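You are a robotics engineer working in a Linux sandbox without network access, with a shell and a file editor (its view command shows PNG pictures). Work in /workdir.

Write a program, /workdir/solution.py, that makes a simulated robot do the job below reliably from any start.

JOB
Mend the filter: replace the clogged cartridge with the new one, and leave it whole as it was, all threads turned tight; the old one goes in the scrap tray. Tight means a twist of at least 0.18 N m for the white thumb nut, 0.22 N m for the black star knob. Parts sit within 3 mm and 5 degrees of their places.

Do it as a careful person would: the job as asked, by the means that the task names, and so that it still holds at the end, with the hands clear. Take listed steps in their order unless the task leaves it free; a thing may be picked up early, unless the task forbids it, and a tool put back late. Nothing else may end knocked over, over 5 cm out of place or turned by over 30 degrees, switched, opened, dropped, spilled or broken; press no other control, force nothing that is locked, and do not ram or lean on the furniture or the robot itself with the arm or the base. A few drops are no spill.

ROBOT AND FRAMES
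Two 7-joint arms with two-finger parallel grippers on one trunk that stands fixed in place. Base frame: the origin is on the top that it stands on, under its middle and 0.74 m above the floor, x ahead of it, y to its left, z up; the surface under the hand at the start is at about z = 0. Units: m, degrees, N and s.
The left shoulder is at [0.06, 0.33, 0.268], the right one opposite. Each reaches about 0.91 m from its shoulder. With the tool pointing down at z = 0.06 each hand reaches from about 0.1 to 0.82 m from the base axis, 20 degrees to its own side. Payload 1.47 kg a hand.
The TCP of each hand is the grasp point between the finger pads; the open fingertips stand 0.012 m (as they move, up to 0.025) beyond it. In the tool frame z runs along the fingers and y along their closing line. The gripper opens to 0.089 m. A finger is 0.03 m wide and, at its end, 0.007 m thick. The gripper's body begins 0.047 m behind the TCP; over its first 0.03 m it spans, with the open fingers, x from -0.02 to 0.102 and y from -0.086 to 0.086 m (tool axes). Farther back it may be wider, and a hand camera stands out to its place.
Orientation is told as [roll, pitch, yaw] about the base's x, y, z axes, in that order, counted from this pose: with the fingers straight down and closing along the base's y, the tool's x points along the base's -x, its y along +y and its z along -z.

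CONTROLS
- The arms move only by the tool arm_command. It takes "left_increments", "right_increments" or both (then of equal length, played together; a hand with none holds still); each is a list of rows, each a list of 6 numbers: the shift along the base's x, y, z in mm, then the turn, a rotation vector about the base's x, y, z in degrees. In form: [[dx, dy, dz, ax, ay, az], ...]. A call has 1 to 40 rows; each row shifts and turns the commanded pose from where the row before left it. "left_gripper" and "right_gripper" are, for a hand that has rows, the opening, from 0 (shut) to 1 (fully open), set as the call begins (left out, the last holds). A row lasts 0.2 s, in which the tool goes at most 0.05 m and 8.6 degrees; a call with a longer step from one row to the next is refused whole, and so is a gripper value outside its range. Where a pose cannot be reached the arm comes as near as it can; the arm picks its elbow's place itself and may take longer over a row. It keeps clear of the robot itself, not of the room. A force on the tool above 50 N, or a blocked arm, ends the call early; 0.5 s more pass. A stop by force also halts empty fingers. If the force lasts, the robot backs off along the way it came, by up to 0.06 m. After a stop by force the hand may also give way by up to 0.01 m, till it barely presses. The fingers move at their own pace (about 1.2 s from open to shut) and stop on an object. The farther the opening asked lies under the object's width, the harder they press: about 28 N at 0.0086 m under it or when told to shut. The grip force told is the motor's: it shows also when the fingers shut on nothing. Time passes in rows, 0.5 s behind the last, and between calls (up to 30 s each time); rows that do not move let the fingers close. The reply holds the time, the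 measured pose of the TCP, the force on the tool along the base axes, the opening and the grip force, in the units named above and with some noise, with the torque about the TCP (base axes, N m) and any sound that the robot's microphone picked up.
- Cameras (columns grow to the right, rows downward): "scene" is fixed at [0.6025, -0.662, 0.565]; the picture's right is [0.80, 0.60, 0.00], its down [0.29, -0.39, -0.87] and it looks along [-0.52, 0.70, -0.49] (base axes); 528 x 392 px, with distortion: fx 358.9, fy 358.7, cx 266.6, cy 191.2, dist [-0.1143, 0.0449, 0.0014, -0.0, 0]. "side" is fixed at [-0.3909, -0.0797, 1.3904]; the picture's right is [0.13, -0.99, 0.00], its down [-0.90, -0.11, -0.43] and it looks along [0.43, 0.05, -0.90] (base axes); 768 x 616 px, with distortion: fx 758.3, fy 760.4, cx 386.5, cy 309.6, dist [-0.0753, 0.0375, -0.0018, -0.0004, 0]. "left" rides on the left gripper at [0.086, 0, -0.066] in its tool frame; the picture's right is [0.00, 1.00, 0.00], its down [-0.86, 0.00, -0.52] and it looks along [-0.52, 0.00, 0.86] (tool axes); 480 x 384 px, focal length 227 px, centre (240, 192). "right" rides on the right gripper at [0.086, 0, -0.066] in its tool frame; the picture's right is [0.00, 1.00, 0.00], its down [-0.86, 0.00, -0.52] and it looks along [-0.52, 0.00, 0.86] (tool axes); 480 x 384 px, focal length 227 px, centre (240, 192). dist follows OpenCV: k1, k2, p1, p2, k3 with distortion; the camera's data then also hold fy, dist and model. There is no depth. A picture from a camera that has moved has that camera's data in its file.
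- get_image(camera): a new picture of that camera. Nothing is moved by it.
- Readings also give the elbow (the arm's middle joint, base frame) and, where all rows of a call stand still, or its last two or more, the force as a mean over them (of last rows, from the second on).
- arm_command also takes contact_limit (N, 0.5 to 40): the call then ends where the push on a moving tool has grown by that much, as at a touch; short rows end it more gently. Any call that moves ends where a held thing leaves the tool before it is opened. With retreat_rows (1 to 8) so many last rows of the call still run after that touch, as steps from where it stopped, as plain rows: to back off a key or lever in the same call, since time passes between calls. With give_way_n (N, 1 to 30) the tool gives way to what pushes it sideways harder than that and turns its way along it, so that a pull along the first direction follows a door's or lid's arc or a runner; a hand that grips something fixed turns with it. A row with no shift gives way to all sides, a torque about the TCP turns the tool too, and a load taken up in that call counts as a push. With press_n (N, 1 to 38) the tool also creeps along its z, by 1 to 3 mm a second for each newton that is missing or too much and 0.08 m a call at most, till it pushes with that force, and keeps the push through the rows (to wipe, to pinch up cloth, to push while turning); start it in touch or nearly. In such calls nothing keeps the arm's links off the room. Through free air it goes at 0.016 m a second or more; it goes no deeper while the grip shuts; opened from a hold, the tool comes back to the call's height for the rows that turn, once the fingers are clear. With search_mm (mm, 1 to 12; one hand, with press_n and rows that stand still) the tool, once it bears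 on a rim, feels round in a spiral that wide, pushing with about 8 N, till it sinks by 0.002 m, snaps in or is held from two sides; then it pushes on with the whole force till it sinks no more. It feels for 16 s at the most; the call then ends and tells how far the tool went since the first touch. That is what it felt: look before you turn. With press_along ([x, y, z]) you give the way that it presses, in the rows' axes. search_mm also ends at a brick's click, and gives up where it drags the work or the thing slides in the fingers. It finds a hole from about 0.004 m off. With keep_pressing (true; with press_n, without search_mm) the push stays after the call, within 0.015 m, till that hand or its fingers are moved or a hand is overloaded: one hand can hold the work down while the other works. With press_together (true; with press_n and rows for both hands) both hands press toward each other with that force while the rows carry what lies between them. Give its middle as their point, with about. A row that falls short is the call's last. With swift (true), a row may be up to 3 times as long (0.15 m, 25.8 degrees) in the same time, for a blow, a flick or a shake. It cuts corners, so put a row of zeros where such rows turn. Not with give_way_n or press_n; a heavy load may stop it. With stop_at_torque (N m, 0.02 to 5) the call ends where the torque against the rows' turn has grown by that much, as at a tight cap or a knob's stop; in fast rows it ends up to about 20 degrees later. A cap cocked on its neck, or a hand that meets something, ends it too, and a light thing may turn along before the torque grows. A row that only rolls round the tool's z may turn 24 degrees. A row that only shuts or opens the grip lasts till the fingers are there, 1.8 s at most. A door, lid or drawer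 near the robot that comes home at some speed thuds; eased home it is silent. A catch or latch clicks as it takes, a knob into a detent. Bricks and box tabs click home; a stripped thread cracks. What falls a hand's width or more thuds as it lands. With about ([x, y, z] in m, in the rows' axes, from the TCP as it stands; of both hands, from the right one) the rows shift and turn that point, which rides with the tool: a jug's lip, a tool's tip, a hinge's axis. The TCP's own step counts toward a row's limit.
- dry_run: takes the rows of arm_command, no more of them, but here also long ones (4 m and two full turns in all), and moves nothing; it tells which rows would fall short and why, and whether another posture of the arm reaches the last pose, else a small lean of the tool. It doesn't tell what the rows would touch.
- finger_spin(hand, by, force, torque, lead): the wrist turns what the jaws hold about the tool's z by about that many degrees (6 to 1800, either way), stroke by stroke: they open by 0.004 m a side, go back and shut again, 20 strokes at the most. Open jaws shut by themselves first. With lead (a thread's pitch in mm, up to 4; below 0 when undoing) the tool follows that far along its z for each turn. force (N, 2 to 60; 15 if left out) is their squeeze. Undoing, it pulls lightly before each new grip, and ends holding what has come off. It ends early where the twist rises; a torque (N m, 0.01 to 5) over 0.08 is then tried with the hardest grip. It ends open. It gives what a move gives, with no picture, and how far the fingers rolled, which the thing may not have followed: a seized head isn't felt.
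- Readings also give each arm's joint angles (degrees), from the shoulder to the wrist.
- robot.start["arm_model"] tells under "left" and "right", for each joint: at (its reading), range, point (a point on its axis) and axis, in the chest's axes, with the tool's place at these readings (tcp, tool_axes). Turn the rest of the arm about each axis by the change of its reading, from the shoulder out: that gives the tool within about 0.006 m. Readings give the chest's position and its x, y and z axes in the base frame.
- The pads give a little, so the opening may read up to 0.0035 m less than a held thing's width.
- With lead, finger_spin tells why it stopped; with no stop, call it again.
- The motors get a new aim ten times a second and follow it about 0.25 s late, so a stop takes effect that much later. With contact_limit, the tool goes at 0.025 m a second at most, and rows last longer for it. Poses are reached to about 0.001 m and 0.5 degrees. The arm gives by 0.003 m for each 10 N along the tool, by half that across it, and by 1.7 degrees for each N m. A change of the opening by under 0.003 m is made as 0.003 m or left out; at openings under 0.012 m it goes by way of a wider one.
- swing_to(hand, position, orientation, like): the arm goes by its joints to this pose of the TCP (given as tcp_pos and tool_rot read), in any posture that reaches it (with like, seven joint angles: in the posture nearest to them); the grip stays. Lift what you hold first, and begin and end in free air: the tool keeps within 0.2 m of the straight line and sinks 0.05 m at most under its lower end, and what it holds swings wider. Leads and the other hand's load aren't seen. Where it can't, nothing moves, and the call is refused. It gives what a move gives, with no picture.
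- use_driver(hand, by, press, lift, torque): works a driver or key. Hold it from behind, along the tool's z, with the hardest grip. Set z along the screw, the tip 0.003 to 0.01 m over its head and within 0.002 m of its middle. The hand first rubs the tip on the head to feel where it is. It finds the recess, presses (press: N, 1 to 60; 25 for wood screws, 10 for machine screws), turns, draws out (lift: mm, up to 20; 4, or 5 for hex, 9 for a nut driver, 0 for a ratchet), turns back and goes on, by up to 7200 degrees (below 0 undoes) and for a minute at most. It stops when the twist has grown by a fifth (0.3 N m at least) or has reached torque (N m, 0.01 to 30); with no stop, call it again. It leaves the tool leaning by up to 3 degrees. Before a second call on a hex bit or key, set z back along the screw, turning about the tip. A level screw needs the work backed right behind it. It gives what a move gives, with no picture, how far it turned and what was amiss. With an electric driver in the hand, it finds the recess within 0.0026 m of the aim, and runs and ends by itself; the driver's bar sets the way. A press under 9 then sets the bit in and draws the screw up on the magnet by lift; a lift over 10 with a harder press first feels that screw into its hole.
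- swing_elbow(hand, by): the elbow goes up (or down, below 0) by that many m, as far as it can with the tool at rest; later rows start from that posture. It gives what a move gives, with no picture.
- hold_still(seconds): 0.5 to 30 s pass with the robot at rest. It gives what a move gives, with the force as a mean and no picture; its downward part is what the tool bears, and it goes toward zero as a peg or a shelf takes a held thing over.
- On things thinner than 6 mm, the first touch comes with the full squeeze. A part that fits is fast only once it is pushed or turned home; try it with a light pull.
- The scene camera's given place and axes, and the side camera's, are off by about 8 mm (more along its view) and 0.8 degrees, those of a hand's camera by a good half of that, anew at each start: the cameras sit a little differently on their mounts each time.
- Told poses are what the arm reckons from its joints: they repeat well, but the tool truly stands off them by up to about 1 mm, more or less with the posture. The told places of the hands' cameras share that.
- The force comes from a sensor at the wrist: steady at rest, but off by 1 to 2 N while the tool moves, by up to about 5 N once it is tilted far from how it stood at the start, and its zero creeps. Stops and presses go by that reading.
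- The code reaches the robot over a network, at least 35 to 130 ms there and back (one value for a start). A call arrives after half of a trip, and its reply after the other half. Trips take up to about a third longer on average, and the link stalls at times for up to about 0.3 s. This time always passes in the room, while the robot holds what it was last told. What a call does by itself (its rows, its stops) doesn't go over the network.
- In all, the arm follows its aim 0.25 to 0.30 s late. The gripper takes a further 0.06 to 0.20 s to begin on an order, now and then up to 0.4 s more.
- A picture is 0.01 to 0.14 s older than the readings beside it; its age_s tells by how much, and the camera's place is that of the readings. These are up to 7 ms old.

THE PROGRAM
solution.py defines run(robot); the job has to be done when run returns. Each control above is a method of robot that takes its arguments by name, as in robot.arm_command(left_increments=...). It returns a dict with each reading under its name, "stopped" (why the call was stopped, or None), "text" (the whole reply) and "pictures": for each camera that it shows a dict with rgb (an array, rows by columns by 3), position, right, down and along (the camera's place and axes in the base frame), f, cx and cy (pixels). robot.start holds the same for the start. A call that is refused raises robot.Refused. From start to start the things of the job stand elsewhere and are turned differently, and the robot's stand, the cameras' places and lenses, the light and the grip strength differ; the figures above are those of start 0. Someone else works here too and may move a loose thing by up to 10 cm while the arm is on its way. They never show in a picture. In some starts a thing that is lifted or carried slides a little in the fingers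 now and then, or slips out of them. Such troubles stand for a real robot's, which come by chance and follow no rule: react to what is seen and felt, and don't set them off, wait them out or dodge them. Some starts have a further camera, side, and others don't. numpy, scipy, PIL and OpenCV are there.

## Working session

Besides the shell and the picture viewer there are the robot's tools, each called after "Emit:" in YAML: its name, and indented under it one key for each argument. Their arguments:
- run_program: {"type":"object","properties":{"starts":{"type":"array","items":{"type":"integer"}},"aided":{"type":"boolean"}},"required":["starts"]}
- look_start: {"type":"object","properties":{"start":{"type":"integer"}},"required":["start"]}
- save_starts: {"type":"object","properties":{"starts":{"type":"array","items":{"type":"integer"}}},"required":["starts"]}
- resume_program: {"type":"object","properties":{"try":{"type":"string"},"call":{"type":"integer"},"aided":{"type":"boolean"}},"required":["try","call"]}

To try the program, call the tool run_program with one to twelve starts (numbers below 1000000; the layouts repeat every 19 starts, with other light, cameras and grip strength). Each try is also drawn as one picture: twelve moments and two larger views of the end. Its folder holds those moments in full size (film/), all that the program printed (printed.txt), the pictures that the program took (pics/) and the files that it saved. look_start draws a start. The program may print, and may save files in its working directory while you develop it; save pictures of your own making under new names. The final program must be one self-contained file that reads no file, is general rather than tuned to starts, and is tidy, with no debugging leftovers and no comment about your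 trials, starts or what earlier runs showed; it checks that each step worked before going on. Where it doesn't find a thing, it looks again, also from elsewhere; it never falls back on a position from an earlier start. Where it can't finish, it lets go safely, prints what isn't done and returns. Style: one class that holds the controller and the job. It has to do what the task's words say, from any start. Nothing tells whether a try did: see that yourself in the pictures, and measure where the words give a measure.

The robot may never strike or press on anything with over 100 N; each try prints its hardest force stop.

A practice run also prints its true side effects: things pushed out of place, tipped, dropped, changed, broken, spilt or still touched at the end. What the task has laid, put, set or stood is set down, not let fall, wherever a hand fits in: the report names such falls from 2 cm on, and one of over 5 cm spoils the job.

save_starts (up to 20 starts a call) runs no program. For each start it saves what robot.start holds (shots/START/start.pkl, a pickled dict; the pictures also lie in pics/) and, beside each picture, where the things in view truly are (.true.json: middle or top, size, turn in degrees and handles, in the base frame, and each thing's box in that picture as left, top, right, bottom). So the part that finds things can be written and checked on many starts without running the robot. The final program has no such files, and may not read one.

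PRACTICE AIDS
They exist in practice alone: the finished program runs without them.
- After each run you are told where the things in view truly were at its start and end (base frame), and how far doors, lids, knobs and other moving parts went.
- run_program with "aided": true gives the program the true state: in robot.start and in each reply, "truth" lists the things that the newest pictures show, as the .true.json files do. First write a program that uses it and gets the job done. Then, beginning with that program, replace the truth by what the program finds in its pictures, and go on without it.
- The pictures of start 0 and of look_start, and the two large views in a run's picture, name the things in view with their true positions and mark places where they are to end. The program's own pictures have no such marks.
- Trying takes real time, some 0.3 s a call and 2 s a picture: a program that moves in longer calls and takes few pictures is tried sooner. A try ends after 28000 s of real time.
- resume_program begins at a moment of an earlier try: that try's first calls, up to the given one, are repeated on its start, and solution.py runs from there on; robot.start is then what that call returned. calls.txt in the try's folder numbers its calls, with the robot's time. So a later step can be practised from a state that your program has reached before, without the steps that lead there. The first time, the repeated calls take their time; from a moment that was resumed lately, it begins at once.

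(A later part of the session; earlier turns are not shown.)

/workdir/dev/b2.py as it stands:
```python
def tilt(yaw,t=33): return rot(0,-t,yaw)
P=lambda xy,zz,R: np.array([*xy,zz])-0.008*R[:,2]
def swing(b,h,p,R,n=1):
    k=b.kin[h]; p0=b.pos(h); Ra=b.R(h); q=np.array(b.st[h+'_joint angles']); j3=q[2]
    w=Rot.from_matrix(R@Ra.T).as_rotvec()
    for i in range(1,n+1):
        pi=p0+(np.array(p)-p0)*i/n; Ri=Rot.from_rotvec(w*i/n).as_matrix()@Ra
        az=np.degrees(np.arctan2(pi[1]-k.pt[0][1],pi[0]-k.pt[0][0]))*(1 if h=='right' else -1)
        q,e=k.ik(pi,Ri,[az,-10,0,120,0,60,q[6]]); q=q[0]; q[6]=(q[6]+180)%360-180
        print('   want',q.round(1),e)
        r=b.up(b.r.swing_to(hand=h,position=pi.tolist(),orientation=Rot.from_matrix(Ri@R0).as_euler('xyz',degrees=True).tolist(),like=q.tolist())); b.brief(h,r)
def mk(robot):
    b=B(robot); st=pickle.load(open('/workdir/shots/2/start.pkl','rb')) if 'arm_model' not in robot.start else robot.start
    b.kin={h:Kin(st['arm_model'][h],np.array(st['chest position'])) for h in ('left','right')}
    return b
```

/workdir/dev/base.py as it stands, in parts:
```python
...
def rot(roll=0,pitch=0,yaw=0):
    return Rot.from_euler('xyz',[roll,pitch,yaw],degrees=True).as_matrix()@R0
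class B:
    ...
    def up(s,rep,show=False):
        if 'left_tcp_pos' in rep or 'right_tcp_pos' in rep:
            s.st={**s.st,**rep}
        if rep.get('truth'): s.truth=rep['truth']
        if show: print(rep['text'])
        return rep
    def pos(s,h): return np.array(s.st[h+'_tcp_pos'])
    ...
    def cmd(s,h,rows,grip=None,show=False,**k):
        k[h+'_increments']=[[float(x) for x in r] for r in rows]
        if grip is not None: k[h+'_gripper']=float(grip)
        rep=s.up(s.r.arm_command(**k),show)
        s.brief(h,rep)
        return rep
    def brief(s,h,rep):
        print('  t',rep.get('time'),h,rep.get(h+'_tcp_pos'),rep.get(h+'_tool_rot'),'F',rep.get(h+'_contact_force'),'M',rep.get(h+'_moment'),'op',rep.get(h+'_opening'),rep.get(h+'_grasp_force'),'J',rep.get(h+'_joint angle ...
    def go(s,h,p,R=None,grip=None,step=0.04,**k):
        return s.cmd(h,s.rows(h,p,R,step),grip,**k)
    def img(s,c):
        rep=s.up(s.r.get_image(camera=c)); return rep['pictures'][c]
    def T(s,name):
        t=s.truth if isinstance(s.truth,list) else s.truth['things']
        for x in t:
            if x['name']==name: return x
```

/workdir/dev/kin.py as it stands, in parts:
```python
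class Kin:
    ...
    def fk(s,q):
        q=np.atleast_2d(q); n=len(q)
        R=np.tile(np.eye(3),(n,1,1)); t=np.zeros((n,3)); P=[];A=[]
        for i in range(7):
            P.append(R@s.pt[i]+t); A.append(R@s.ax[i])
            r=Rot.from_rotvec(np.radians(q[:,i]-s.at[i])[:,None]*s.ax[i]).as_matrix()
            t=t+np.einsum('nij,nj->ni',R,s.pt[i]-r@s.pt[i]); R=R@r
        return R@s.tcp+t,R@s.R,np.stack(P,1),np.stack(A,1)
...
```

```bash
cd /workdir; cat > dev/e2.py <<'EOF'
def run(robot):
    b=mk(robot)
    h='right'
    z=[0]*6
    br=b.brief
    b.brief=lambda h,r:None
    c=np.array([0.2196,-0.0298])
    b.go(h,[*c,0.2],rot(0,0,-90)); b.go(h,[*c,0.2],rot(0,0,-90))
    r=b.go(h,[*c,0.14],contact_limit=3); print(b.pos(h))
    b.cmd(h,[z],grip=0.75);b.img(h); print(b.T('clear filter bell'))
    b.go(h,[0.22,-0.03,0.24]); b.img(h)
    k=[0.27,-0.199]
    swing(b,h,[*k,0.24],rot(0,0,-90))
    b.go(h,[*k,0.09]); 
    b.go(h,[*k,0.033],contact_limit=5)
    b.cmd(h,[z],grip=0); b.img(h)
    b.go(h,[*k,0.24]); b.img(h); print(b.T('black star knob'))
    swing(b,h,[*c,0.24],rot(0,0,-150)); b.img(h); print(b.T('black star knob'))
    for dx,dy in [(8,0),(6,0),(4,0),(0,4),(3,0),(-2,0),(0,-2)]:
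        cc=c+np.array([dx,dy])/1000
        b.go(h,[*cc,0.205]); b.go(h,[*cc,0.205])
        f0=np.array(b.st[h+'_contact_force'])
        b.img(h); t0=b.T('black star knob')
        r=b.go(h,[*cc,0.17],contact_limit=3)
        b.img(h); t=b.T('black star knob')
        print((dx,dy),t0['centre'],'->',b.pos(h),(np.array(b.st[h+'_contact_force'])-f0).round(1),b.st[h+'_moment'],t['centre'],t['tilt'],r['stopped'] is not None)
        r=b.cmd(h,[[0,0,(0.205-b.pos(h)[2])*500,0,0,0]]*2,contact_limit=5)
        print('     up',b.pos(h),b.st[h+'_contact_force'],r['stopped'])
        if r['stopped']: break
EOF
cat dev/base.py dev/kin.py dev/b2.py dev/e2.py > solution.py
```

```text
(no output)
```

Emit:
resume_program:
  try: "018_start2"
  call: 222
  aided: true

```text
start 2: the program ran to its end; ended at 940 s after 58 calls; force stops 0; side effects: filter knob is still touched; picture: runs/021_start2/film.png
truly, at the start (base frame, m): cartridge middle [0.238, -0.319, 0.03], turned 156.0 degrees; clear filter bell middle [0.22, -0.03, 0.091], turned -90.0 degrees; white thumb nut middle [0.22, -0.03, 0.104], turned -90.0 degrees; black star knob middle [0.22, -0.03, 0.161], turned -90.0 degrees; clogged cartridge middle [0.22, -0.03, 0.064], turned -90.0 degrees; filter scrap top [0.24, 0.305, 0.004], turned -90.0 degrees; leaflet middle [0.47, -0.115, 0.133], turned -94.0 degrees; scrap tray middle [0.24, 0.305, 0.015], turned -90.0 degrees
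truly, at the end (base frame, m): cartridge middle [0.221, -0.03, 0.064], turned -145.0 degrees; clear filter bell middle [0.22, -0.029, 0.091], turned -90.0 degrees; white thumb nut middle [0.22, -0.03, 0.104], turned 144.0 degrees; black star knob middle [0.22, -0.03, 0.167], turned 30.0 degrees; clogged cartridge middle [0.24, 0.305, 0.034], turned -95.0 degrees; filter scrap top [0.24, 0.305, 0.004], turned -90.0 degrees; leaflet middle [0.47, -0.115, 0.133], turned -94.0 degrees; scrap tray middle [0.24, 0.305, 0.015], turned -90.0 degrees
[ 0.2197 -0.0299  0.1534]
{'name': 'clear filter bell', 'centre': [0.22, -0.029, 0.091], 'size': [0.086, 0.086, 0.113], 'yaw': -90.0, 'tilt': 0, 'foot_top_z': [0.034, 0.147]}
   want [ 31.9 -47.1   0.  153.    0.   74.1 -58.1] [3.59328792e-16]
{'name': 'black star knob', 'centre': [0.27, -0.2, 0.222], 'size': [0.038, 0.038, 0.028], 'yaw': 90.0, 'tilt': 1, 'foot_top_z': [0.208, 0.236]}
   want [ 62.  -25.9   0.  139.7   0.   66.1  32. ] [1.63634648e-16]
{'name': 'black star knob', 'centre': [0.22, -0.029, 0.221], 'size': [0.038, 0.038, 0.028], 'yaw': 30.0, 'tilt': 0, 'foot_top_z': [0.207, 0.235]}
(8, 0) [0.228, -0.029, 0.187] -> [ 0.2283 -0.0294  0.1915] [ 0.  -0.3  1.1] [-0.04, 0.17, 0.03] [0.228, -0.029, 0.173] 0 True
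     up [ 0.2273 -0.0289  0.2046] [1.0, 0.3, -0.3] None
(6, 0) [0.225, -0.029, 0.187] -> [ 0.2255 -0.0292  0.1913] [ 0.  -0.6  1.1] [-0.02, 0.19, 0.02] [0.226, -0.029, 0.173] 0 True
     up [ 0.2254 -0.0296  0.2051] [1.1, 0.1, -0.4] None
(4, 0) [0.223, -0.03, 0.186] -> [ 0.2234 -0.0298  0.1914] [-0.3 -0.3  1.3] [0.0, 0.15, 0.02] [0.224, -0.03, 0.173] 0 True
     up [ 0.2235 -0.0301  0.2055] [0.9, 0.1, 0.1] None
(0, 4) [0.22, -0.026, 0.186] -> [ 0.2194 -0.0264  0.1913] [-0.2 -0.1  1. ] [-0.02, 0.17, 0.02] [0.22, -0.026, 0.173] 0 True
     up [ 0.2192 -0.0262  0.2048] [1.0, 0.1, -0.3] None
(3, 0) [0.223, -0.03, 0.187] -> [ 0.2225 -0.0293  0.1914] [ 0.  -0.2  1.6] [0.01, 0.15, 0.02] [0.223, -0.029, 0.173] 0 True
     up [ 0.222  -0.0302  0.2043] [1.0, 0.1, -0.1] None
(-2, 0) [0.218, -0.03, 0.186] -> [ 0.2189 -0.0293  0.1897] [-0.2  0.2  0.2] [-0.05, 0.17, 0.02] [0.219, -0.029, 0.171] 0 True
     up [ 0.2182 -0.0298  0.2047] [1.3, 0.1, -0.4] None
(0, -2) [0.22, -0.032, 0.186] -> [ 0.2198 -0.0303  0.1854] [0.7 2.7 0.3] [0.06, 0.18, 0.03] [0.22, -0.03, 0.167] 0 True
     up [ 0.2198 -0.0307  0.1856] [1.4, 2.2, 0.3] stopped in row 1 (right hand): the force on the tool changed by as much as was asked; the commanded pose now lies on the row's line, as far along as the tool got
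```

```bash
cd /workdir; cat runs/021_start2/printed.txt | cut -c1-360; tail -50 runs/021_start2/calls.txt | head -12
```

```text
[ 0.2197 -0.0299  0.1534]
{'name': 'clear filter bell', 'centre': [0.22, -0.029, 0.091], 'size': [0.086, 0.086, 0.113], 'yaw': -90.0, 'tilt': 0, 'foot_top_z': [0.034, 0.147]}
   want [ 31.9 -47.1   0.  153.    0.   74.1 -58.1] [3.59328792e-16]
{'name': 'black star knob', 'centre': [0.27, -0.2, 0.222], 'size': [0.038, 0.038, 0.028], 'yaw': 90.0, 'tilt': 1, 'foot_top_z': [0.208, 0.236]}
   want [ 62.  -25.9   0.  139.7   0.   66.1  32. ] [1.63634648e-16]
{'name': 'black star knob', 'centre': [0.22, -0.029, 0.221], 'size': [0.038, 0.038, 0.028], 'yaw': 30.0, 'tilt': 0, 'foot_top_z': [0.207, 0.235]}
(8, 0) [0.228, -0.029, 0.187] -> [ 0.2283 -0.0294  0.1915] [ 0.  -0.3  1.1] [-0.04, 0.17, 0.03] [0.228, -0.029, 0.173] 0 True
     up [ 0.2273 -0.0289  0.2046] [1.0, 0.3, -0.3] None
(6, 0) [0.225, -0.029, 0.187] -> [ 0.2255 -0.0292  0.1913] [ 0.  -0.6  1.1] [-0.02, 0.19, 0.02] [0.226, -0.029, 0.173] 0 True
     up [ 0.2254 -0.0296  0.2051] [1.1, 0.1, -0.4] None
(4, 0) [0.223, -0.03, 0.186] -> [ 0.2234 -0.0298  0.1914] [-0.3 -0.3  1.3] [0.0, 0.15, 0.02] [0.224, -0.03, 0.173] 0 True
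     up [ 0.2235 -0.0301  0.2055] [0.9, 0.1, 0.1] None
(0, 4) [0.22, -0.026, 0.186] -> [ 0.2194 -0.0264  0.1913] [-0.2 -0.1  1. ] [-0.02, 0.17, 0.02] [0.22, -0.026, 0.173] 0 True
     up [ 0.2192 -0.0262  0.2048] [1.0, 0.1, -0.3] None
(3, 0) [0.223, -0.03, 0.187] -> [ 0.2225 -0.0293  0.1914] [ 0.  -0.2  1.6] [0.01, 0.15, 0.02] [0.223, -0.029, 0.173] 0 True
     up [ 0.222  -0.0302  0.2043] [1.0, 0.1, -0.1] None
(-2, 0) [0.218, -0.03, 0.186] -> [ 0.2189 -0.0293  0.1897] [-0.2  0.2  0.2] [-0.05, 0.17, 0.02] [0.219, -0.029, 0.171] 0 True
     up [ 0.2182 -0.0298  0.2047] [1.3, 0.1, -0.4] None
(0, -2) [0.22, -0.032, 0.186] -> [ 0.2198 -0.0303  0.1854] [0.7 2.7 0.3] [0.06, 0.18, 0.03] [0.22, -0.03, 0.167] 0 True
     up [ 0.2198 -0.0307  0.1856] [1.4, 2.2, 0.3] stopped in row 1 (right hand): the force on the tool changed by as much as was asked; the commanded pose now lies on the row's line, as far along as the tool got
231 897.4 s arm_command
232 900.3 s arm_command
233 902.5 s arm_command
234 902.6 s get_image
235 904.4 s arm_command
236 904.5 s get_image
237 907.1 s swing_to
238 907.3 s get_image
239 908.2 s arm_command
240 909.0 s arm_command
241 909.1 s get_image
242 910.7 s arm_command
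```

```bash
cd /workdir; tail -2 runs/021_start2/calls.txt; cat > dev/e2.py <<'EOF'
def run(robot):
    b=mk(robot)
    h='right'
    z=[0]*6
    b.go(h,b.pos(h)+[0,0.0008,0]); 
    for i in range(5):
        r=b.up(robot.finger_spin(hand=h,by=1800,lead=1,force=15,torque=0.15))
        print(r['stopped'],r['fingers rolled'],r['strokes'],r['time']); b.brief(h,r)
        b.img(h); print('   ',b.T('black star knob'))
        if r['stopped']: break
    for tq in (0.22,0.26,0.3,0.35,0.4,0.5,0.6,0.7,0.85,1.0,1.5):
        r=b.up(robot.finger_spin(hand=h,by=60,lead=1,force=30,torque=tq))
        print(tq,r['stopped'],r['fingers rolled'],r['strokes'],r['time'],[ (k,r[k]) for k in r if not k.startswith(('left','right','chest','text'))]); b.brief(h,r)
        b.img(h); print('   ',b.T('black star knob'))
EOF
cat dev/base.py dev/kin.py dev/b2.py dev/e2.py > solution.py
```

```text
279 939.3 s get_image
280 940.4 s arm_command
```

Emit:
resume_program:
  try: "021_start2"
  call: 280
  aided: true

```text
start 2: the program ran to its end; ended at 1237 s after 29 calls; force stops 0; side effects: none; picture: runs/022_start2/film.png
truly, at the start (base frame, m): cartridge middle [0.238, -0.319, 0.03], turned 156.0 degrees; clear filter bell middle [0.22, -0.03, 0.091], turned -90.0 degrees; white thumb nut middle [0.22, -0.03, 0.104], turned -90.0 degrees; black star knob middle [0.22, -0.03, 0.161], turned -90.0 degrees; clogged cartridge middle [0.22, -0.03, 0.064], turned -90.0 degrees; filter scrap top [0.24, 0.305, 0.004], turned -90.0 degrees; leaflet middle [0.47, -0.115, 0.133], turned -94.0 degrees; scrap tray middle [0.24, 0.305, 0.015], turned -90.0 degrees
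truly, at the end (base frame, m): cartridge middle [0.221, -0.03, 0.064], turned -145.0 degrees; clear filter bell middle [0.22, -0.029, 0.091], turned -90.0 degrees; white thumb nut middle [0.22, -0.03, 0.104], turned 144.0 degrees; black star knob middle [0.22, -0.03, 0.161], turned -40.0 degrees; clogged cartridge middle [0.24, 0.305, 0.034], turned -95.0 degrees; filter scrap top [0.24, 0.305, 0.004], turned -90.0 degrees; leaflet middle [0.47, -0.115, 0.133], turned -94.0 degrees; scrap tray middle [0.24, 0.305, 0.015], turned -90.0 degrees
0.161], 'size': [0.038, 0.038, 0.028], 'yaw': -39.0, 'tilt': 0, 'foot_top_z': [0.147, 0.175]}, {'name': 'clogged cartridge', 'centre': [0.24, 0.305, 0.034], 'size': [0.056, 0.056, 0.06], 'yaw': -95.0, 'tilt': 0, 'foot_top_z': [0.004, 0.064]}, {'name': 'filter scrap', 'top': [0.24, 0.305, 0.004], 'size': [0.124, 0.124], 'yaw': -90.0}, {'name': 'leaflet', 'centre': [0.47, -0.115, 0.133], 'size': [0.42, 0.193, 0.265], 'yaw': -94.0, 'tilt': 0, 'foot_top_z': [0.0, 0.265]}, {'name': 'scrap tray', 'centre': [0.24, 0.305, 0.015], 'size': [0.13, 0.13, 0.03], 'yaw': -90.0, 'tilt': 0, 'foot_top_z': [0.0, 0.03]}]), ('pictures', {})]
  t 1221.4 right [0.2168, -0.0338, 0.1816] [0.1, 0.5, 45.4] F [1.2, 0.3, 0.2] M [-0.04, 0.18, 0.02] op 0.0556 0.1 J [2.0, -40.2, 54.1, 145.1, 35.0, 66.3, 167.2] stop None
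    {'name': 'black star knob', 'centre': [0.22, -0.03, 0.161], 'size': [0.038, 0.038, 0.028], 'yaw': -39.0, 'tilt': 0, 'foot_top_z': [0.147, 0.175]}
1.5 None 60.0 1 1237.2 [('stopped', None), ('time', 1237.2), ('fingers rolled', 60.0), ('strokes', 1), ('truth', [{'name': 'cartridge', 'centre': [0.221, -0.03, 0.064], 'size': [0.056, 0.056, 0.06], 'yaw': -145.0, 'tilt': 0, 'foot_top_z': [0.034, 0.094]}, {'name': 'clear filter bell', 'centre': [0.22, -0.029, 0.091], 'size': [0.086, 0.086, 0.113], 'yaw': -90.0, 'tilt': 0, 'foot_top_z': [0.034, 0.147]}, {'name': 'white thumb nut', 'centre': [0.22, -0.03, 0.104], 'size': [0.04, 0.04, 0.02], 'yaw': 144.0, 'tilt': 0, 'foot_top_z': [0.094, 0.114]}, {'name': 'black star knob', 'centre': [0.22, -0.03, 0.161], 'size': [0.038, 0.038, 0.028], 'yaw': -40.0, 'tilt': 0, 'foot_top_z': [0.147, 0.175]}, {'name': 'clogged cartridge', 'centre': [0.24, 0.305, 0.034], 'size': [0.056, 0.056, 0.06], 'yaw': -95.0, 'tilt': 0, 'foot_top_z': [0.004, 0.064]}, {'name': 'filter scrap', 'top': [0.24, 0.305, 0.004], 'size': [0.124, 0.124], 'yaw': -90.0}, {'name': 'leaflet', 'centre': [0.47, -0.115, 0.133], 'size': [0.42, 0.193, 0.265], 'yaw': -94.0, 'tilt': 0, 'foot_top_z': [0.0, 0.265]}, {'name': 'scrap tray', 'centre': [0.24, 0.305, 0.015], 'size': [0.13, 0.13, 0.03], 'yaw': -90.0, 'tilt': 0, 'foot_top_z': [0.0, 0.03]}]), ('pictures', {})]
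  t 1237.2 right [0.2142, -0.0362, 0.182] [0.3, 0.7, 39.9] F [1.2, 0.2, 0.3] M [-0.04, 0.19, 0.02] op 0.056 0.0 J [1.5, -41.5, 54.3, 145.4, 36.1, 67.4, 171.7] stop None
    {'name': 'black star knob', 'centre': [0.22, -0.03, 0.161], 'size': [0.038, 0.038, 0.028], 'yaw': -40.0, 'tilt': 0, 'foot_top_z': [0.147, 0.175]}
```

```bash
cd /workdir; cat runs/022_start2/printed.txt | cut -c1-300
```

```text
  t 941.2 right [0.2195, -0.0304, 0.1855] [-0.2, 0.0, -149.9] F [1.3, 1.1, 0.0] M [0.06, 0.18, 0.01] op 0.0384 27.3 J [57.1, -22.8, 4.5, 146.6, 2.3, 56.1, 29.8] stop None
None 1070.0 7 1006.9
  t 1006.9 right [0.2197, -0.0301, 0.183] [0.0, 0.3, 39.4] F [1.0, 0.2, 0.1] M [-0.03, 0.15, 0.02] op 0.0568 0.1 J [1.3, -39.6, 54.7, 144.3, 34.7, 65.9, 173.4] stop None
    {'name': 'black star knob', 'centre': [0.22, -0.03, 0.164], 'size': [0.038, 0.038, 0.028], 'yaw': 39.0, 'tilt': 0, 'foot_top_z': [0.15, 0.178]}
None 900.0 6 1070.6
  t 1070.6 right [0.2197, -0.0303, 0.182] [0.4, 0.2, 38.3] F [1.0, -0.1, 0.3] M [0.02, 0.16, 0.03] op 0.0568 0.1 J [1.4, -39.6, 54.5, 144.6, 35.2, 65.7, 174.0] stop None
    {'name': 'black star knob', 'centre': [0.22, -0.03, 0.162], 'size': [0.038, 0.038, 0.028], 'yaw': -143.0, 'tilt': 0, 'foot_top_z': [0.148, 0.176]}
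the twist at the wrist rose to the torque asked for 207.0 4 1106.4
  t 1106.4 right [0.22, -0.0299, 0.1821] [-0.8, -0.3, -112.4] F [1.0, 0.3, 0.2] M [-0.04, 0.16, 0.03] op 0.056 0.1 J [41.0, -23.2, 19.5, 146.2, 9.9, 56.7, -14.2] stop the twist at the wrist rose to the torque asked for
    {'name': 'black star knob', 'centre': [0.22, -0.03, 0.161], 'size': [0.038, 0.038, 0.028], 'yaw': 6.0, 'tilt': 0, 'foot_top_z': [0.147, 0.175]}
0.22 the twist at the wrist rose to the torque asked for 1.0 2 1119.4 [('stopped', 'the twist at the wrist rose to the torque asked for'), ('time', 1119.4), ('fingers rolled', 1.0), ('strokes', 2), ('truth', [{'name': 'cartridge', 'centre': [0.221, -0.03, 0.064], 'size': [0.056, 0.056, 0.06], 'yaw':
  t 1119.4 right [0.22, -0.0299, 0.1821] [-0.8, -0.4, -116.3] F [1.0, 0.2, 0.3] M [-0.03, 0.15, 0.03] op 0.0568 0.0 J [40.3, -23.3, 20.1, 146.2, 10.3, 56.7, -10.6] stop the twist at the wrist rose to the torque asked for
    {'name': 'black star knob', 'centre': [0.22, -0.03, 0.161], 'size': [0.038, 0.038, 0.028], 'yaw': 1.0, 'tilt': 0, 'foot_top_z': [0.147, 0.175]}
0.26 the twist at the wrist rose to the torque asked for 1.0 2 1132.5 [('stopped', 'the twist at the wrist rose to the torque asked for'), ('time', 1132.5), ('fingers rolled', 1.0), ('strokes', 2), ('truth', [{'name': 'cartridge', 'centre': [0.221, -0.03, 0.064], 'size': [0.056, 0.056, 0.06], 'yaw':
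  t 1132.5 right [0.22, -0.0299, 0.1821] [-0.8, -0.4, -120.0] F [1.0, 0.3, 0.1] M [-0.04, 0.16, 0.03] op 0.0568 0.1 J [39.6, -23.5, 20.8, 146.2, 10.6, 56.7, -7.1] stop the twist at the wrist rose to the torque asked for
    {'name': 'black star knob', 'centre': [0.22, -0.03, 0.161], 'size': [0.038, 0.038, 0.028], 'yaw': -4.0, 'tilt': 0, 'foot_top_z': [0.147, 0.175]}
0.3 the twist at the wrist rose to the torque asked for 1.0 2 1145.4 [('stopped', 'the twist at the wrist rose to the torque asked for'), ('time', 1145.4), ('fingers rolled', 1.0), ('strokes', 2), ('truth', [{'name': 'cartridge', 'centre': [0.221, -0.03, 0.064], 'size': [0.056, 0.056, 0.06], 'yaw': 
  t 1145.4 right [0.22, -0.0299, 0.1821] [-0.7, -0.5, -121.2] F [0.9, 0.5, 0.2] M [-0.06, 0.14, 0.02] op 0.0568 0.1 J [39.4, -23.4, 21.0, 146.1, 10.7, 56.8, -6.0] stop the twist at the wrist rose to the torque asked for
    {'name': 'black star knob', 'centre': [0.22, -0.03, 0.161], 'size': [0.038, 0.038, 0.028], 'yaw': -6.0, 'tilt': 0, 'foot_top_z': [0.147, 0.175]}
0.35 the twist at the wrist rose to the torque asked for 0.0 2 1158.5 [('stopped', 'the twist at the wrist rose to the torque asked for'), ('time', 1158.5), ('fingers rolled', 0.0), ('strokes', 2), ('truth', [{'name': 'cartridge', 'centre': [0.221, -0.03, 0.064], 'size': [0.056, 0.056, 0.06], 'yaw':
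  t 1158.5 right [0.22, -0.0299, 0.1821] [-0.6, -0.5, -126.2] F [1.2, 0.3, 0.2] M [-0.02, 0.19, 0.02] op 0.0568 0.0 J [38.4, -23.6, 21.9, 146.1, 11.1, 56.9, -1.2] stop the twist at the wrist rose to the torque asked for
    {'name': 'black star knob', 'centre': [0.22, -0.03, 0.161], 'size': [0.038, 0.038, 0.028], 'yaw': -12.0, 'tilt': 0, 'foot_top_z': [0.147, 0.175]}
0.4 the twist at the wrist rose to the torque asked for 0.0 2 1171.5 [('stopped', 'the twist at the wrist rose to the torque asked for'), ('time', 1171.5), ('fingers rolled', 0.0), ('strokes', 2), ('truth', [{'name': 'cartridge', 'centre': [0.221, -0.03, 0.064], 'size': [0.056, 0.056, 0.06], 'yaw': 
  t 1171.5 right [0.22, -0.0299, 0.182] [-0.4, -0.6, -128.7] F [0.9, 0.1, 0.0] M [-0.01, 0.14, 0.02] op 0.0564 0.1 J [37.9, -23.6, 22.5, 146.0, 11.1, 57.0, 1.3] stop the twist at the wrist rose to the torque asked for
    {'name': 'black star knob', 'centre': [0.22, -0.03, 0.161], 'size': [0.038, 0.038, 0.028], 'yaw': -16.0, 'tilt': 0, 'foot_top_z': [0.147, 0.175]}
0.5 the twist at the wrist rose to the torque asked for 0.0 2 1184.7 [('stopped', 'the twist at the wrist rose to the torque asked for'), ('time', 1184.7), ('fingers rolled', 0.0), ('strokes', 2), ('truth', [{'name': 'cartridge', 'centre': [0.221, -0.03, 0.064], 'size': [0.056, 0.056, 0.06], 'yaw': 
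  t 1184.7 right [0.22, -0.0298, 0.1815] [-0.2, -0.7, -134.1] F [1.0, 0.2, 0.1] M [-0.02, 0.16, 0.02] op 0.056 0.1 J [36.9, -23.7, 23.6, 146.0, 11.4, 57.0, 6.4] stop the twist at the wrist rose to the torque asked for
    {'name': 'black star knob', 'centre': [0.22, -0.03, 0.161], 'size': [0.038, 0.038, 0.028], 'yaw': -27.0, 'tilt': 0, 'foot_top_z': [0.147, 0.175]}
0.6 the twist at the wrist rose to the torque asked for 0.0 2 1197.6 [('stopped', 'the twist at the wrist rose to the torque asked for'), ('time', 1197.6), ('fingers rolled', 0.0), ('strokes', 2), ('truth', [{'name': 'cartridge', 'centre': [0.221, -0.03, 0.064], 'size': [0.056, 0.056, 0.06], 'yaw': 
  t 1197.6 right [0.2199, -0.0298, 0.1811] [0.0, -0.6, -134.6] F [1.1, 0.4, 0.2] M [-0.06, 0.18, 0.02] op 0.0549 0.1 J [36.8, -23.6, 23.8, 146.1, 11.3, 56.9, 7.0] stop the twist at the wrist rose to the torque asked for
    {'name': 'black star knob', 'centre': [0.22, -0.03, 0.161], 'size': [0.038, 0.038, 0.028], 'yaw': -30.0, 'tilt': 0, 'foot_top_z': [0.147, 0.175]}
0.7 None 60.0 1 1205.1 [('stopped', None), ('time', 1205.1), ('fingers rolled', 60.0), ('strokes', 1), ('truth', [{'name': 'cartridge', 'centre': [0.221, -0.03, 0.064], 'size': [0.056, 0.056, 0.06], 'yaw': -145.0, 'tilt': 0, 'foot_top_z': [0.034, 0.094]}, {'name': 'clear filter bell', 'centre': [0.2
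  t 1205.1 right [0.2206, -0.0299, 0.1811] [0.4, -0.2, 165.7] F [1.2, 0.4, 0.1] M [-0.05, 0.19, 0.02] op 0.0543 0.0 J [25.9, -26.2, 33.9, 145.9, 17.0, 57.9, 62.0] stop None
    {'name': 'black star knob', 'centre': [0.22, -0.03, 0.161], 'size': [0.038, 0.038, 0.028], 'yaw': -37.0, 'tilt': 0, 'foot_top_z': [0.147, 0.175]}
0.85 None 60.0 1 1213.3 [('stopped', None), ('time', 1213.3), ('fingers rolled', 60.0), ('strokes', 1), ('truth', [{'name': 'cartridge', 'centre': [0.221, -0.03, 0.064], 'size': [0.056, 0.056, 0.06], 'yaw': -145.0, 'tilt': 0, 'foot_top_z': [0.034, 0.094]}, {'name': 'clear filter bell', 'centre': [0.
  t 1213.3 right [0.2207, -0.0324, 0.1808] [0.3, 0.2, 105.4] F [1.0, 0.3, 0.0] M [-0.03, 0.17, 0.01] op 0.0556 0.1 J [14.3, -31.1, 44.1, 145.8, 24.5, 60.3, 115.8] stop None
    {'name': 'black star knob', 'centre': [0.22, -0.03, 0.161], 'size': [0.038, 0.038, 0.028], 'yaw': -38.0, 'tilt': 0, 'foot_top_z': [0.147, 0.175]}
1.0 None 60.0 1 1221.4 [('stopped', None), ('time', 1221.4), ('fingers rolled', 60.0), ('strokes', 1), ('truth', [{'name': 'cartridge', 'centre': [0.221, -0.03, 0.064], 'size': [0.056, 0.056, 0.06], 'yaw': -145.0, 'tilt': 0, 'foot_top_z': [0.034, 0.094]}, {'name': 'clear filter bell', 'centre': [0.2
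  t 1221.4 right [0.2168, -0.0338, 0.1816] [0.1, 0.5, 45.4] F [1.2, 0.3, 0.2] M [-0.04, 0.18, 0.02] op 0.0556 0.1 J [2.0, -40.2, 54.1, 145.1, 35.0, 66.3, 167.2] stop None
    {'name': 'black star knob', 'centre': [0.22, -0.03, 0.161], 'size': [0.038, 0.038, 0.028], 'yaw': -39.0, 'tilt': 0, 'foot_top_z': [0.147, 0.175]}
1.5 None 60.0 1 1237.2 [('stopped', None), ('time', 1237.2), ('fingers rolled', 60.0), ('strokes', 1), ('truth', [{'name': 'cartridge', 'centre': [0.221, -0.03, 0.064], 'size': [0.056, 0.056, 0.06], 'yaw': -145.0, 'tilt': 0, 'foot_top_z': [0.034, 0.094]}, {'name': 'clear filter bell', 'centre': [0.2
  t 1237.2 right [0.2142, -0.0362, 0.182] [0.3, 0.7, 39.9] F [1.2, 0.2, 0.3] M [-0.04, 0.19, 0.02] op 0.056 0.0 J [1.5, -41.5, 54.3, 145.4, 36.1, 67.4, 171.7] stop None
    {'name': 'black star knob', 'centre': [0.22, -0.03, 0.161], 'size': [0.038, 0.038, 0.028], 'yaw': -40.0, 'tilt': 0, 'foot_top_z': [0.147, 0.175]}
```

```bash
cd /workdir; cat > dev/t3.py <<'EOF'
exec(open('dev/base.py').read()); exec(open('dev/kin.py').read())
np.set_printoptions(precision=4,suppress=True,linewidth=150)
st=pickle.load(open('shots/2/start.pkl','rb'))
print([k for k in st])
for h in ('left','right'):
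    m=st['arm_model'][h]; print(m['range'])
    k=Kin(m,np.array(st['chest position']))
    tp,R,P,A=k.fk([0,0,0,0,0,0,0]); print(tp,R,P,A,sep='\n')
    tp,R,P,A=k.fk([0,0,0,90,0,90,0]); print(tp,R,P,A,sep='\n')
for s in range(19):
    st=pickle.load(open(f'shots/{s}/start.pkl','rb'))
    T={}
    import glob
    for f in glob.glob(f'shots/{s}/pics/*.true.json'):
        for t in json.load(open(f))['things']: T[t['name']]=t
    print(s,st['chest position'],st['left_tcp_pos'],st['right_tcp_pos'],st['right_tool_rot'],{n[:9]:(T[n]['centre'][:2],T[n]['yaw']) for n in ('cartridge','black star knob','scrap tray','leaflet') if n in T})
EOF
python3 dev/t3.py
```

```text
['stopped', 'text', 'time', 'left_tcp_pos', 'left_tool_rot', 'left_contact_force', 'left_moment', 'left_opening', 'left_grasp_force', 'left_joint angles', 'left_elbow', 'right_tcp_pos', 'right_tool_rot', 'right_contact_force', 'right_moment', 'right_opening', 'right_grasp_force', 'right_joint angles', 'right_elbow', 'chest position', 'chest axes', 'pictures', 'arm_model']
[[-175.0, 175.0], [-116.0, 118.0], [-175.0, 175.0], [-3.0, 181.0], [-175.0, 175.0], [-95.0, 178.0], [-175.0, 175.0]]
[[-0.0411  0.3302  1.1503]]
[[[-1.      0.      0.0001]
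  [-0.     -1.      0.    ]
  [ 0.0001  0.      1.    ]]]
[[[ 0.0599  0.3301  0.268 ]
  [ 0.0599  0.3301  0.268 ]
  [ 0.0599  0.3301  0.5611]
  [ 0.1124  0.3301  0.561 ]
  [ 0.0349  0.3301  0.9036]
  [ 0.0349  0.3301  0.9036]
  [-0.0411  0.3302  1.0005]]]
[[[ 0.      0.     -1.    ]
  [-0.0001  1.      0.    ]
  [ 0.0001  0.     -1.    ]
  [-0.      1.     -0.    ]
  [-0.     -0.     -1.    ]
  [-0.      1.     -0.    ]
  [-0.0001 -0.     -1.    ]]]
[[0.5309 0.3301 0.3917]]
[[[ 1.      0.     -0.0001]
  [ 0.     -1.     -0.0001]
  [-0.0001  0.0001 -1.    ]]]
[[[0.0599 0.3301 0.268 ]
  [0.0599 0.3301 0.268 ]
  [0.0599 0.3301 0.5611]
  [0.1124 0.3301 0.561 ]
  [0.4549 0.3301 0.6385]
  [0.4549 0.3301 0.6385]
  [0.5309 0.3302 0.5415]]]
[[[ 0.      0.     -1.    ]
  [-0.0001  1.      0.    ]
  [ 0.0001  0.     -1.    ]
  [-0.      1.     -0.    ]
  [-1.     -0.      0.    ]
  [-0.      1.     -0.    ]
  [ 0.0001  0.0001  1.    ]]]
[[-175.0, 175.0], [-116.0, 118.0], [-175.0, 175.0], [-3.0, 181.0], [-175.0, 175.0], [-95.0, 178.0], [-175.0, 175.0]]
[[-0.0412 -0.3298  1.1503]]
[[[-1.      0.     -0.0001]
  [-0.     -1.      0.    ]
  [-0.0001  0.      1.    ]]]
[[[ 0.0599 -0.3299  0.268 ]
  [ 0.0599 -0.3299  0.268 ]
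  [ 0.0599 -0.3299  0.561 ]
  [ 0.1123 -0.3299  0.561 ]
  [ 0.0348 -0.3299  0.9036]
  [ 0.0348 -0.3299  0.9036]
  [-0.0412 -0.3298  1.0005]]]
[[[ 0.      0.      1.    ]
  [-0.      1.      0.    ]
  [-0.0001  0.      1.    ]
  [-0.0001  1.     -0.0001]
  [ 0.      0.0001  1.    ]
  [-0.0001  1.     -0.0001]
  [-0.0001  0.      1.    ]]]
[[ 0.5309 -0.3298  0.3918]]
[[[ 1.      0.0001  0.0001]
  [ 0.0001 -1.     -0.0001]
  [ 0.0001  0.0001 -1.    ]]]
[[[ 0.0599 -0.3299  0.268 ]
  [ 0.0599 -0.3299  0.268 ]
  [ 0.0599 -0.3299  0.561 ]
  [ 0.1123 -0.3299  0.561 ]
  [ 0.4549 -0.3299  0.6386]
  [ 0.4549 -0.3299  0.6386]
  [ 0.5309 -0.3298  0.5416]]]
[[[ 0.      0.      1.    ]
  [-0.      1.      0.    ]
  [-0.0001  0.      1.    ]
  [-0.0001  1.     -0.0001]
  [ 1.      0.     -0.    ]
  [-0.      1.     -0.    ]
  [ 0.0001 -0.0001 -1.    ]]]
0 [0.0001, -0.0, 0.2681] [0.3484, 0.1793, 0.4509] [0.3671, -0.1357, 0.4272] [0.0, 0.0, -0.1] {'cartridge': ([0.094, -0.097], -177.0), 'black sta': ([0.22, -0.03], -90.0), 'leaflet': ([0.468, -0.165], -90.0)}
1 [0.0001, -0.0, 0.2679] [0.4049, 0.2241, 0.3576] [0.3575, -0.1599, 0.4244] [0.0, 0.0, 0.0] {'cartridge': ([0.256, -0.177], 70.0), 'black sta': ([0.22, -0.03], -90.0), 'scrap tra': ([0.24, 0.305], -90.0), 'leaflet': ([0.481, -0.262], -86.0)}
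2 [-0.0001, 0.0001, 0.268] [0.3597, 0.1555, 0.3727] [0.3286, -0.2123, 0.4499] [-0.1, 0.0, 0.0] {'cartridge': ([0.238, -0.319], 156.0), 'black sta': ([0.22, -0.03], -90.0), 'scrap tra': ([0.24, 0.305], -90.0), 'leaflet': ([0.47, -0.115], -94.0)}
3 [-0.0, -0.0001, 0.2681] [0.373, 0.1194, 0.3693] [0.3409, -0.1924, 0.4277] [0.0, 0.0, 0.0] {'cartridge': ([0.182, -0.316], 140.0), 'black sta': ([0.22, -0.03], -90.0), 'scrap tra': ([0.24, 0.305], -90.0), 'leaflet': ([0.462, -0.34], -108.0)}
4 [-0.0001, -0.0001, 0.268] [0.3915, -0.0104, 0.3811] [0.3448, -0.3091, 0.3527] [-0.1, 0.0, 0.1] {'cartridge': ([0.248, 0.069], 3.0), 'black sta': ([0.177, -0.064], 135.0), 'scrap tra': ([0.4, -0.315], 135.0)}
5 [0.0002, -0.0001, 0.2679] [0.3545, 0.1661, 0.3924] [0.3587, -0.1568, 0.3782] [0.0, 0.0, 0.0] {'cartridge': ([0.215, -0.269], -119.0), 'black sta': ([0.22, -0.03], -90.0), 'scrap tra': ([0.24, 0.305], -90.0), 'leaflet': ([0.479, -0.108], -94.0)}
6 [-0.0001, 0.0001, 0.268] [0.3713, 0.1256, 0.3989] [0.3617, -0.1505, 0.4359] [0.0, 0.0, 0.0] {'cartridge': ([0.255, -0.208], -50.0), 'black sta': ([0.22, -0.03], -90.0), 'scrap tra': ([0.24, 0.305], -90.0), 'leaflet': ([0.464, -0.34], -82.0)}
7 [-0.0, -0.0001, 0.268] [0.3636, 0.147, 0.4354] [0.3678, -0.1339, 0.4091] [0.0, 0.0, 0.0] {'cartridge': ([0.193, -0.249], -59.0), 'black sta': ([0.22, -0.03], -90.0), 'leaflet': ([0.481, -0.198], -96.0)}
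8 [-0.0001, 0.0001, 0.268] [0.3165, 0.2305, 0.4072] [0.3912, -0.0282, 0.4211] [0.1, 0.0, 0.0] {'cartridge': ([0.265, -0.12], -121.0), 'black sta': ([0.22, 0.02], -90.0), 'scrap tra': ([0.24, 0.355], -90.0), 'leaflet': ([0.493, -0.199], -104.0)}
9 [-0.0, -0.0, 0.268] [0.3854, 0.0714, 0.3755] [0.3271, -0.3299, 0.3758] [0.0, 0.0, 0.0] {'cartridge': ([0.336, -0.159], 90.0), 'black sta': ([0.247, -0.078], -45.0), 'leaflet': ([0.489, 0.025], -37.0)}
10 [0.0001, 0.0, 0.2682] [0.3874, 0.0581, 0.33] [0.327, -0.33, 0.357] [0.0, 0.0, 0.0] {'cartridge': ([0.328, -0.203], 8.0), 'black sta': ([0.247, -0.078], -45.0), 'leaflet': ([0.481, -0.04], -54.0)}
11 [-0.0, 0.0002, 0.268] [0.3348, 0.202, 0.3793] [0.3672, -0.1359, 0.3536] [0.0, 0.0, -0.1] {'cartridge': ([0.271, -0.145], -101.0), 'black sta': ([0.22, -0.03], -90.0), 'scrap tra': ([0.24, 0.305], -90.0), 'leaflet': ([0.504, -0.178], -103.0)}
12 [0.0001, -0.0002, 0.268] [0.3655, 0.1413, 0.4467] [0.3491, -0.177, 0.3537] [0.0, 0.0, 0.0] {'cartridge': ([0.282, -0.193], -70.0), 'black sta': ([0.22, -0.03], -90.0), 'leaflet': ([0.459, -0.321], -97.0)}
13 [0.0, 0.0, 0.2681] [0.4627, 0.0059, 0.3761] [0.3271, -0.3307, 0.3753] [-0.2, 0.1, -0.1] {'cartridge': ([0.358, -0.32], -16.0), 'black sta': ([0.247, -0.078], -45.0), 'leaflet': ([0.565, -0.059], -61.0)}
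14 [-0.0001, 0.0002, 0.268] [0.4151, 0.2046, 0.3621] [0.3602, -0.1549, 0.4109] [-0.1, 0.1, 0.0] {'cartridge': ([0.142, -0.152], 112.0), 'black sta': ([0.22, -0.03], -90.0), 'scrap tra': ([0.24, 0.305], -90.0), 'leaflet': ([0.488, -0.201], -90.0)}
15 [0.0001, -0.0002, 0.2679] [0.411, 0.2125, 0.3783] [0.3508, -0.1748, 0.4388] [0.0, 0.0, 0.0] {'cartridge': ([0.285, -0.182], -16.0), 'black sta': ([0.22, -0.03], -90.0), 'scrap tra': ([0.24, 0.305], -90.0), 'leaflet': ([0.445, -0.264], -94.0)}
16 [0.0001, 0.0001, 0.2681] [0.3793, 0.0989, 0.3862] [0.4337, -0.3301, 0.3571] [0.0, 0.0, 0.0] {'cartridge': ([0.371, -0.173], 163.0), 'black sta': ([0.247, -0.078], -45.0), 'leaflet': ([0.468, 0.04], -46.0)}
17 [-0.0, 0.0, 0.2679] [0.3144, 0.2332, 0.3956] [0.3783, -0.1008, 0.4399] [0.0, 0.0, 0.0] {'cartridge': ([0.138, -0.198], -174.0), 'black sta': ([0.22, 0.02], -90.0), 'scrap tra': ([0.24, 0.355], -90.0), 'leaflet': ([0.436, -0.232], -103.0)}
18 [0.0, -0.0, 0.2681] [0.3406, 0.1925, 0.4436] [0.3779, -0.1039, 0.3883] [0.1, 0.0, -0.1] {'cartridge': ([0.137, -0.179], 76.0), 'black sta': ([0.22, -0.03], -90.0), 'leaflet': ([0.426, -0.335], -91.0)}
```

```bash
cd /workdir; cat > dev/t3.py <<'EOF'
exec(open('dev/base.py').read()); exec(open('dev/kin.py').read())
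import glob
def proj(pic,P):
    d=np.asarray(P,float)-pic['position']; z=d@pic['along']; x=d@pic['right']/z; y=d@pic['down']/z
    if 'dist' in pic:
        k1,k2,p1,p2,k3=pic['dist']; r2=x*x+y*y; s=1+k1*r2+k2*r2*r2
        x,y=x*s+2*p1*x*y+p2*(r2+2*x*x),y*s+p1*(r2+2*y*y)+2*p2*x*y
    return np.stack([pic['f']*x+pic['cx'],pic.get('fy',pic['f'])*y+pic['cy']],-1),z
ims=[]
for s,c in [(4,'scene'),(1,'scene'),(9,'scene'),(0,'side'),(10,'scene'),(13,'scene')]:
    st=pickle.load(open(f'shots/{s}/start.pkl','rb')); pic=st['pictures'][c]
    k=1000/pic['rgb'].shape[1]
    im=cv2.resize(pic['rgb'][...,::-1],None,fx=k,fy=k,interpolation=cv2.INTER_CUBIC)
    for h in('left','right'):
        K=Kin(st['arm_model'][h],np.array(st['chest position'])); tp,R,P,A=[a[0] for a in K.fk(st[h+'_joint angles'])]
        w=0.0444
        S=[(0,s_*(w+a),z,r) for s_ in(-1,1) for a,z,r in((0.004,0.0,.015),(.01,-.028,.018),(.018,-.06,.024))]+[(0,0,-.075,.03),(0,.025,-.1,.035),(0,-.025,-.1,.035),(0,0,-.135,.045),(.08,0,-.07,.025),(.06,0,-.11,.025),(0,0,-.18,.045),(0,0,-.23,.048),(0,0,-.27,.048)]
        S=np.array(S); C=list(S[:,:3]@R.T+tp); r=list(S[:,3])
        for t in np.linspace(0,1,5): C.append(P[5]+(P[3]-P[5])*t); r.append(.065)
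        for t in np.linspace(0,1,4): C.append(P[1]+(P[3]-P[1])*t); r.append(.075)
        uv,z=proj(pic,C)
        for p,zz,rr in zip(uv,z,r):
            if zz>0.1: cv2.circle(im,tuple((p*k).astype(int)),int(rr*pic['f']/zz*k),(0,255,0),1)
    T={}
    for f in glob.glob(f'shots/{s}/pics/*.true.json'):
        for t in json.load(open(f))['things']: T[t['name']]=t
    if 'leaflet' in T:
        t=T['leaflet']; Rz=Rot.from_euler('z',t['yaw'],degrees=True).as_matrix()
        Q=np.array([[-.21,-.0965,0],[.21,-.0965,0],[.21,.0965,.265],[-.21,.0965,.265]])@Rz.T+[*t['centre'][:2],0]
        cv2.polylines(im,[(proj(pic,Q)[0]*k).astype(np.int32)],True,(0,0,255),1)
    ims.append(cv2.resize(im,(1000,760)))
cv2.imwrite('v/a.png',np.vstack([np.hstack(ims[i:i+2]) for i in (0,2,4)]))
for s in range(19):
    for f in glob.glob(f'shots/{s}/pics/*.true.json')[:]:
        for t in json.load(open(f))['things']:
            if t['name']=='leaflet': L=t['size']
    print(s,L,end='; ')
EOF
python3 dev/t3.py
```

```text
0 [0.42, 0.193, 0.265]; 1 [0.42, 0.193, 0.265]; 2 [0.42, 0.193, 0.265]; 3 [0.42, 0.193, 0.265]; 4 [0.42, 0.193, 0.265]; 5 [0.42, 0.193, 0.265]; 6 [0.42, 0.193, 0.265]; 7 [0.42, 0.193, 0.265]; 8 [0.42, 0.193, 0.265]; 9 [0.42, 0.193, 0.265]; 10 [0.42, 0.193, 0.265]; 11 [0.42, 0.193, 0.265]; 12 [0.42, 0.193, 0.265]; 13 [0.42, 0.193, 0.265]; 14 [0.42, 0.193, 0.265]; 15 [0.42, 0.193, 0.265]; 16 [0.42, 0.193, 0.265]; 17 [0.42, 0.193, 0.265]; 18 [0.42, 0.193, 0.265]; 
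```

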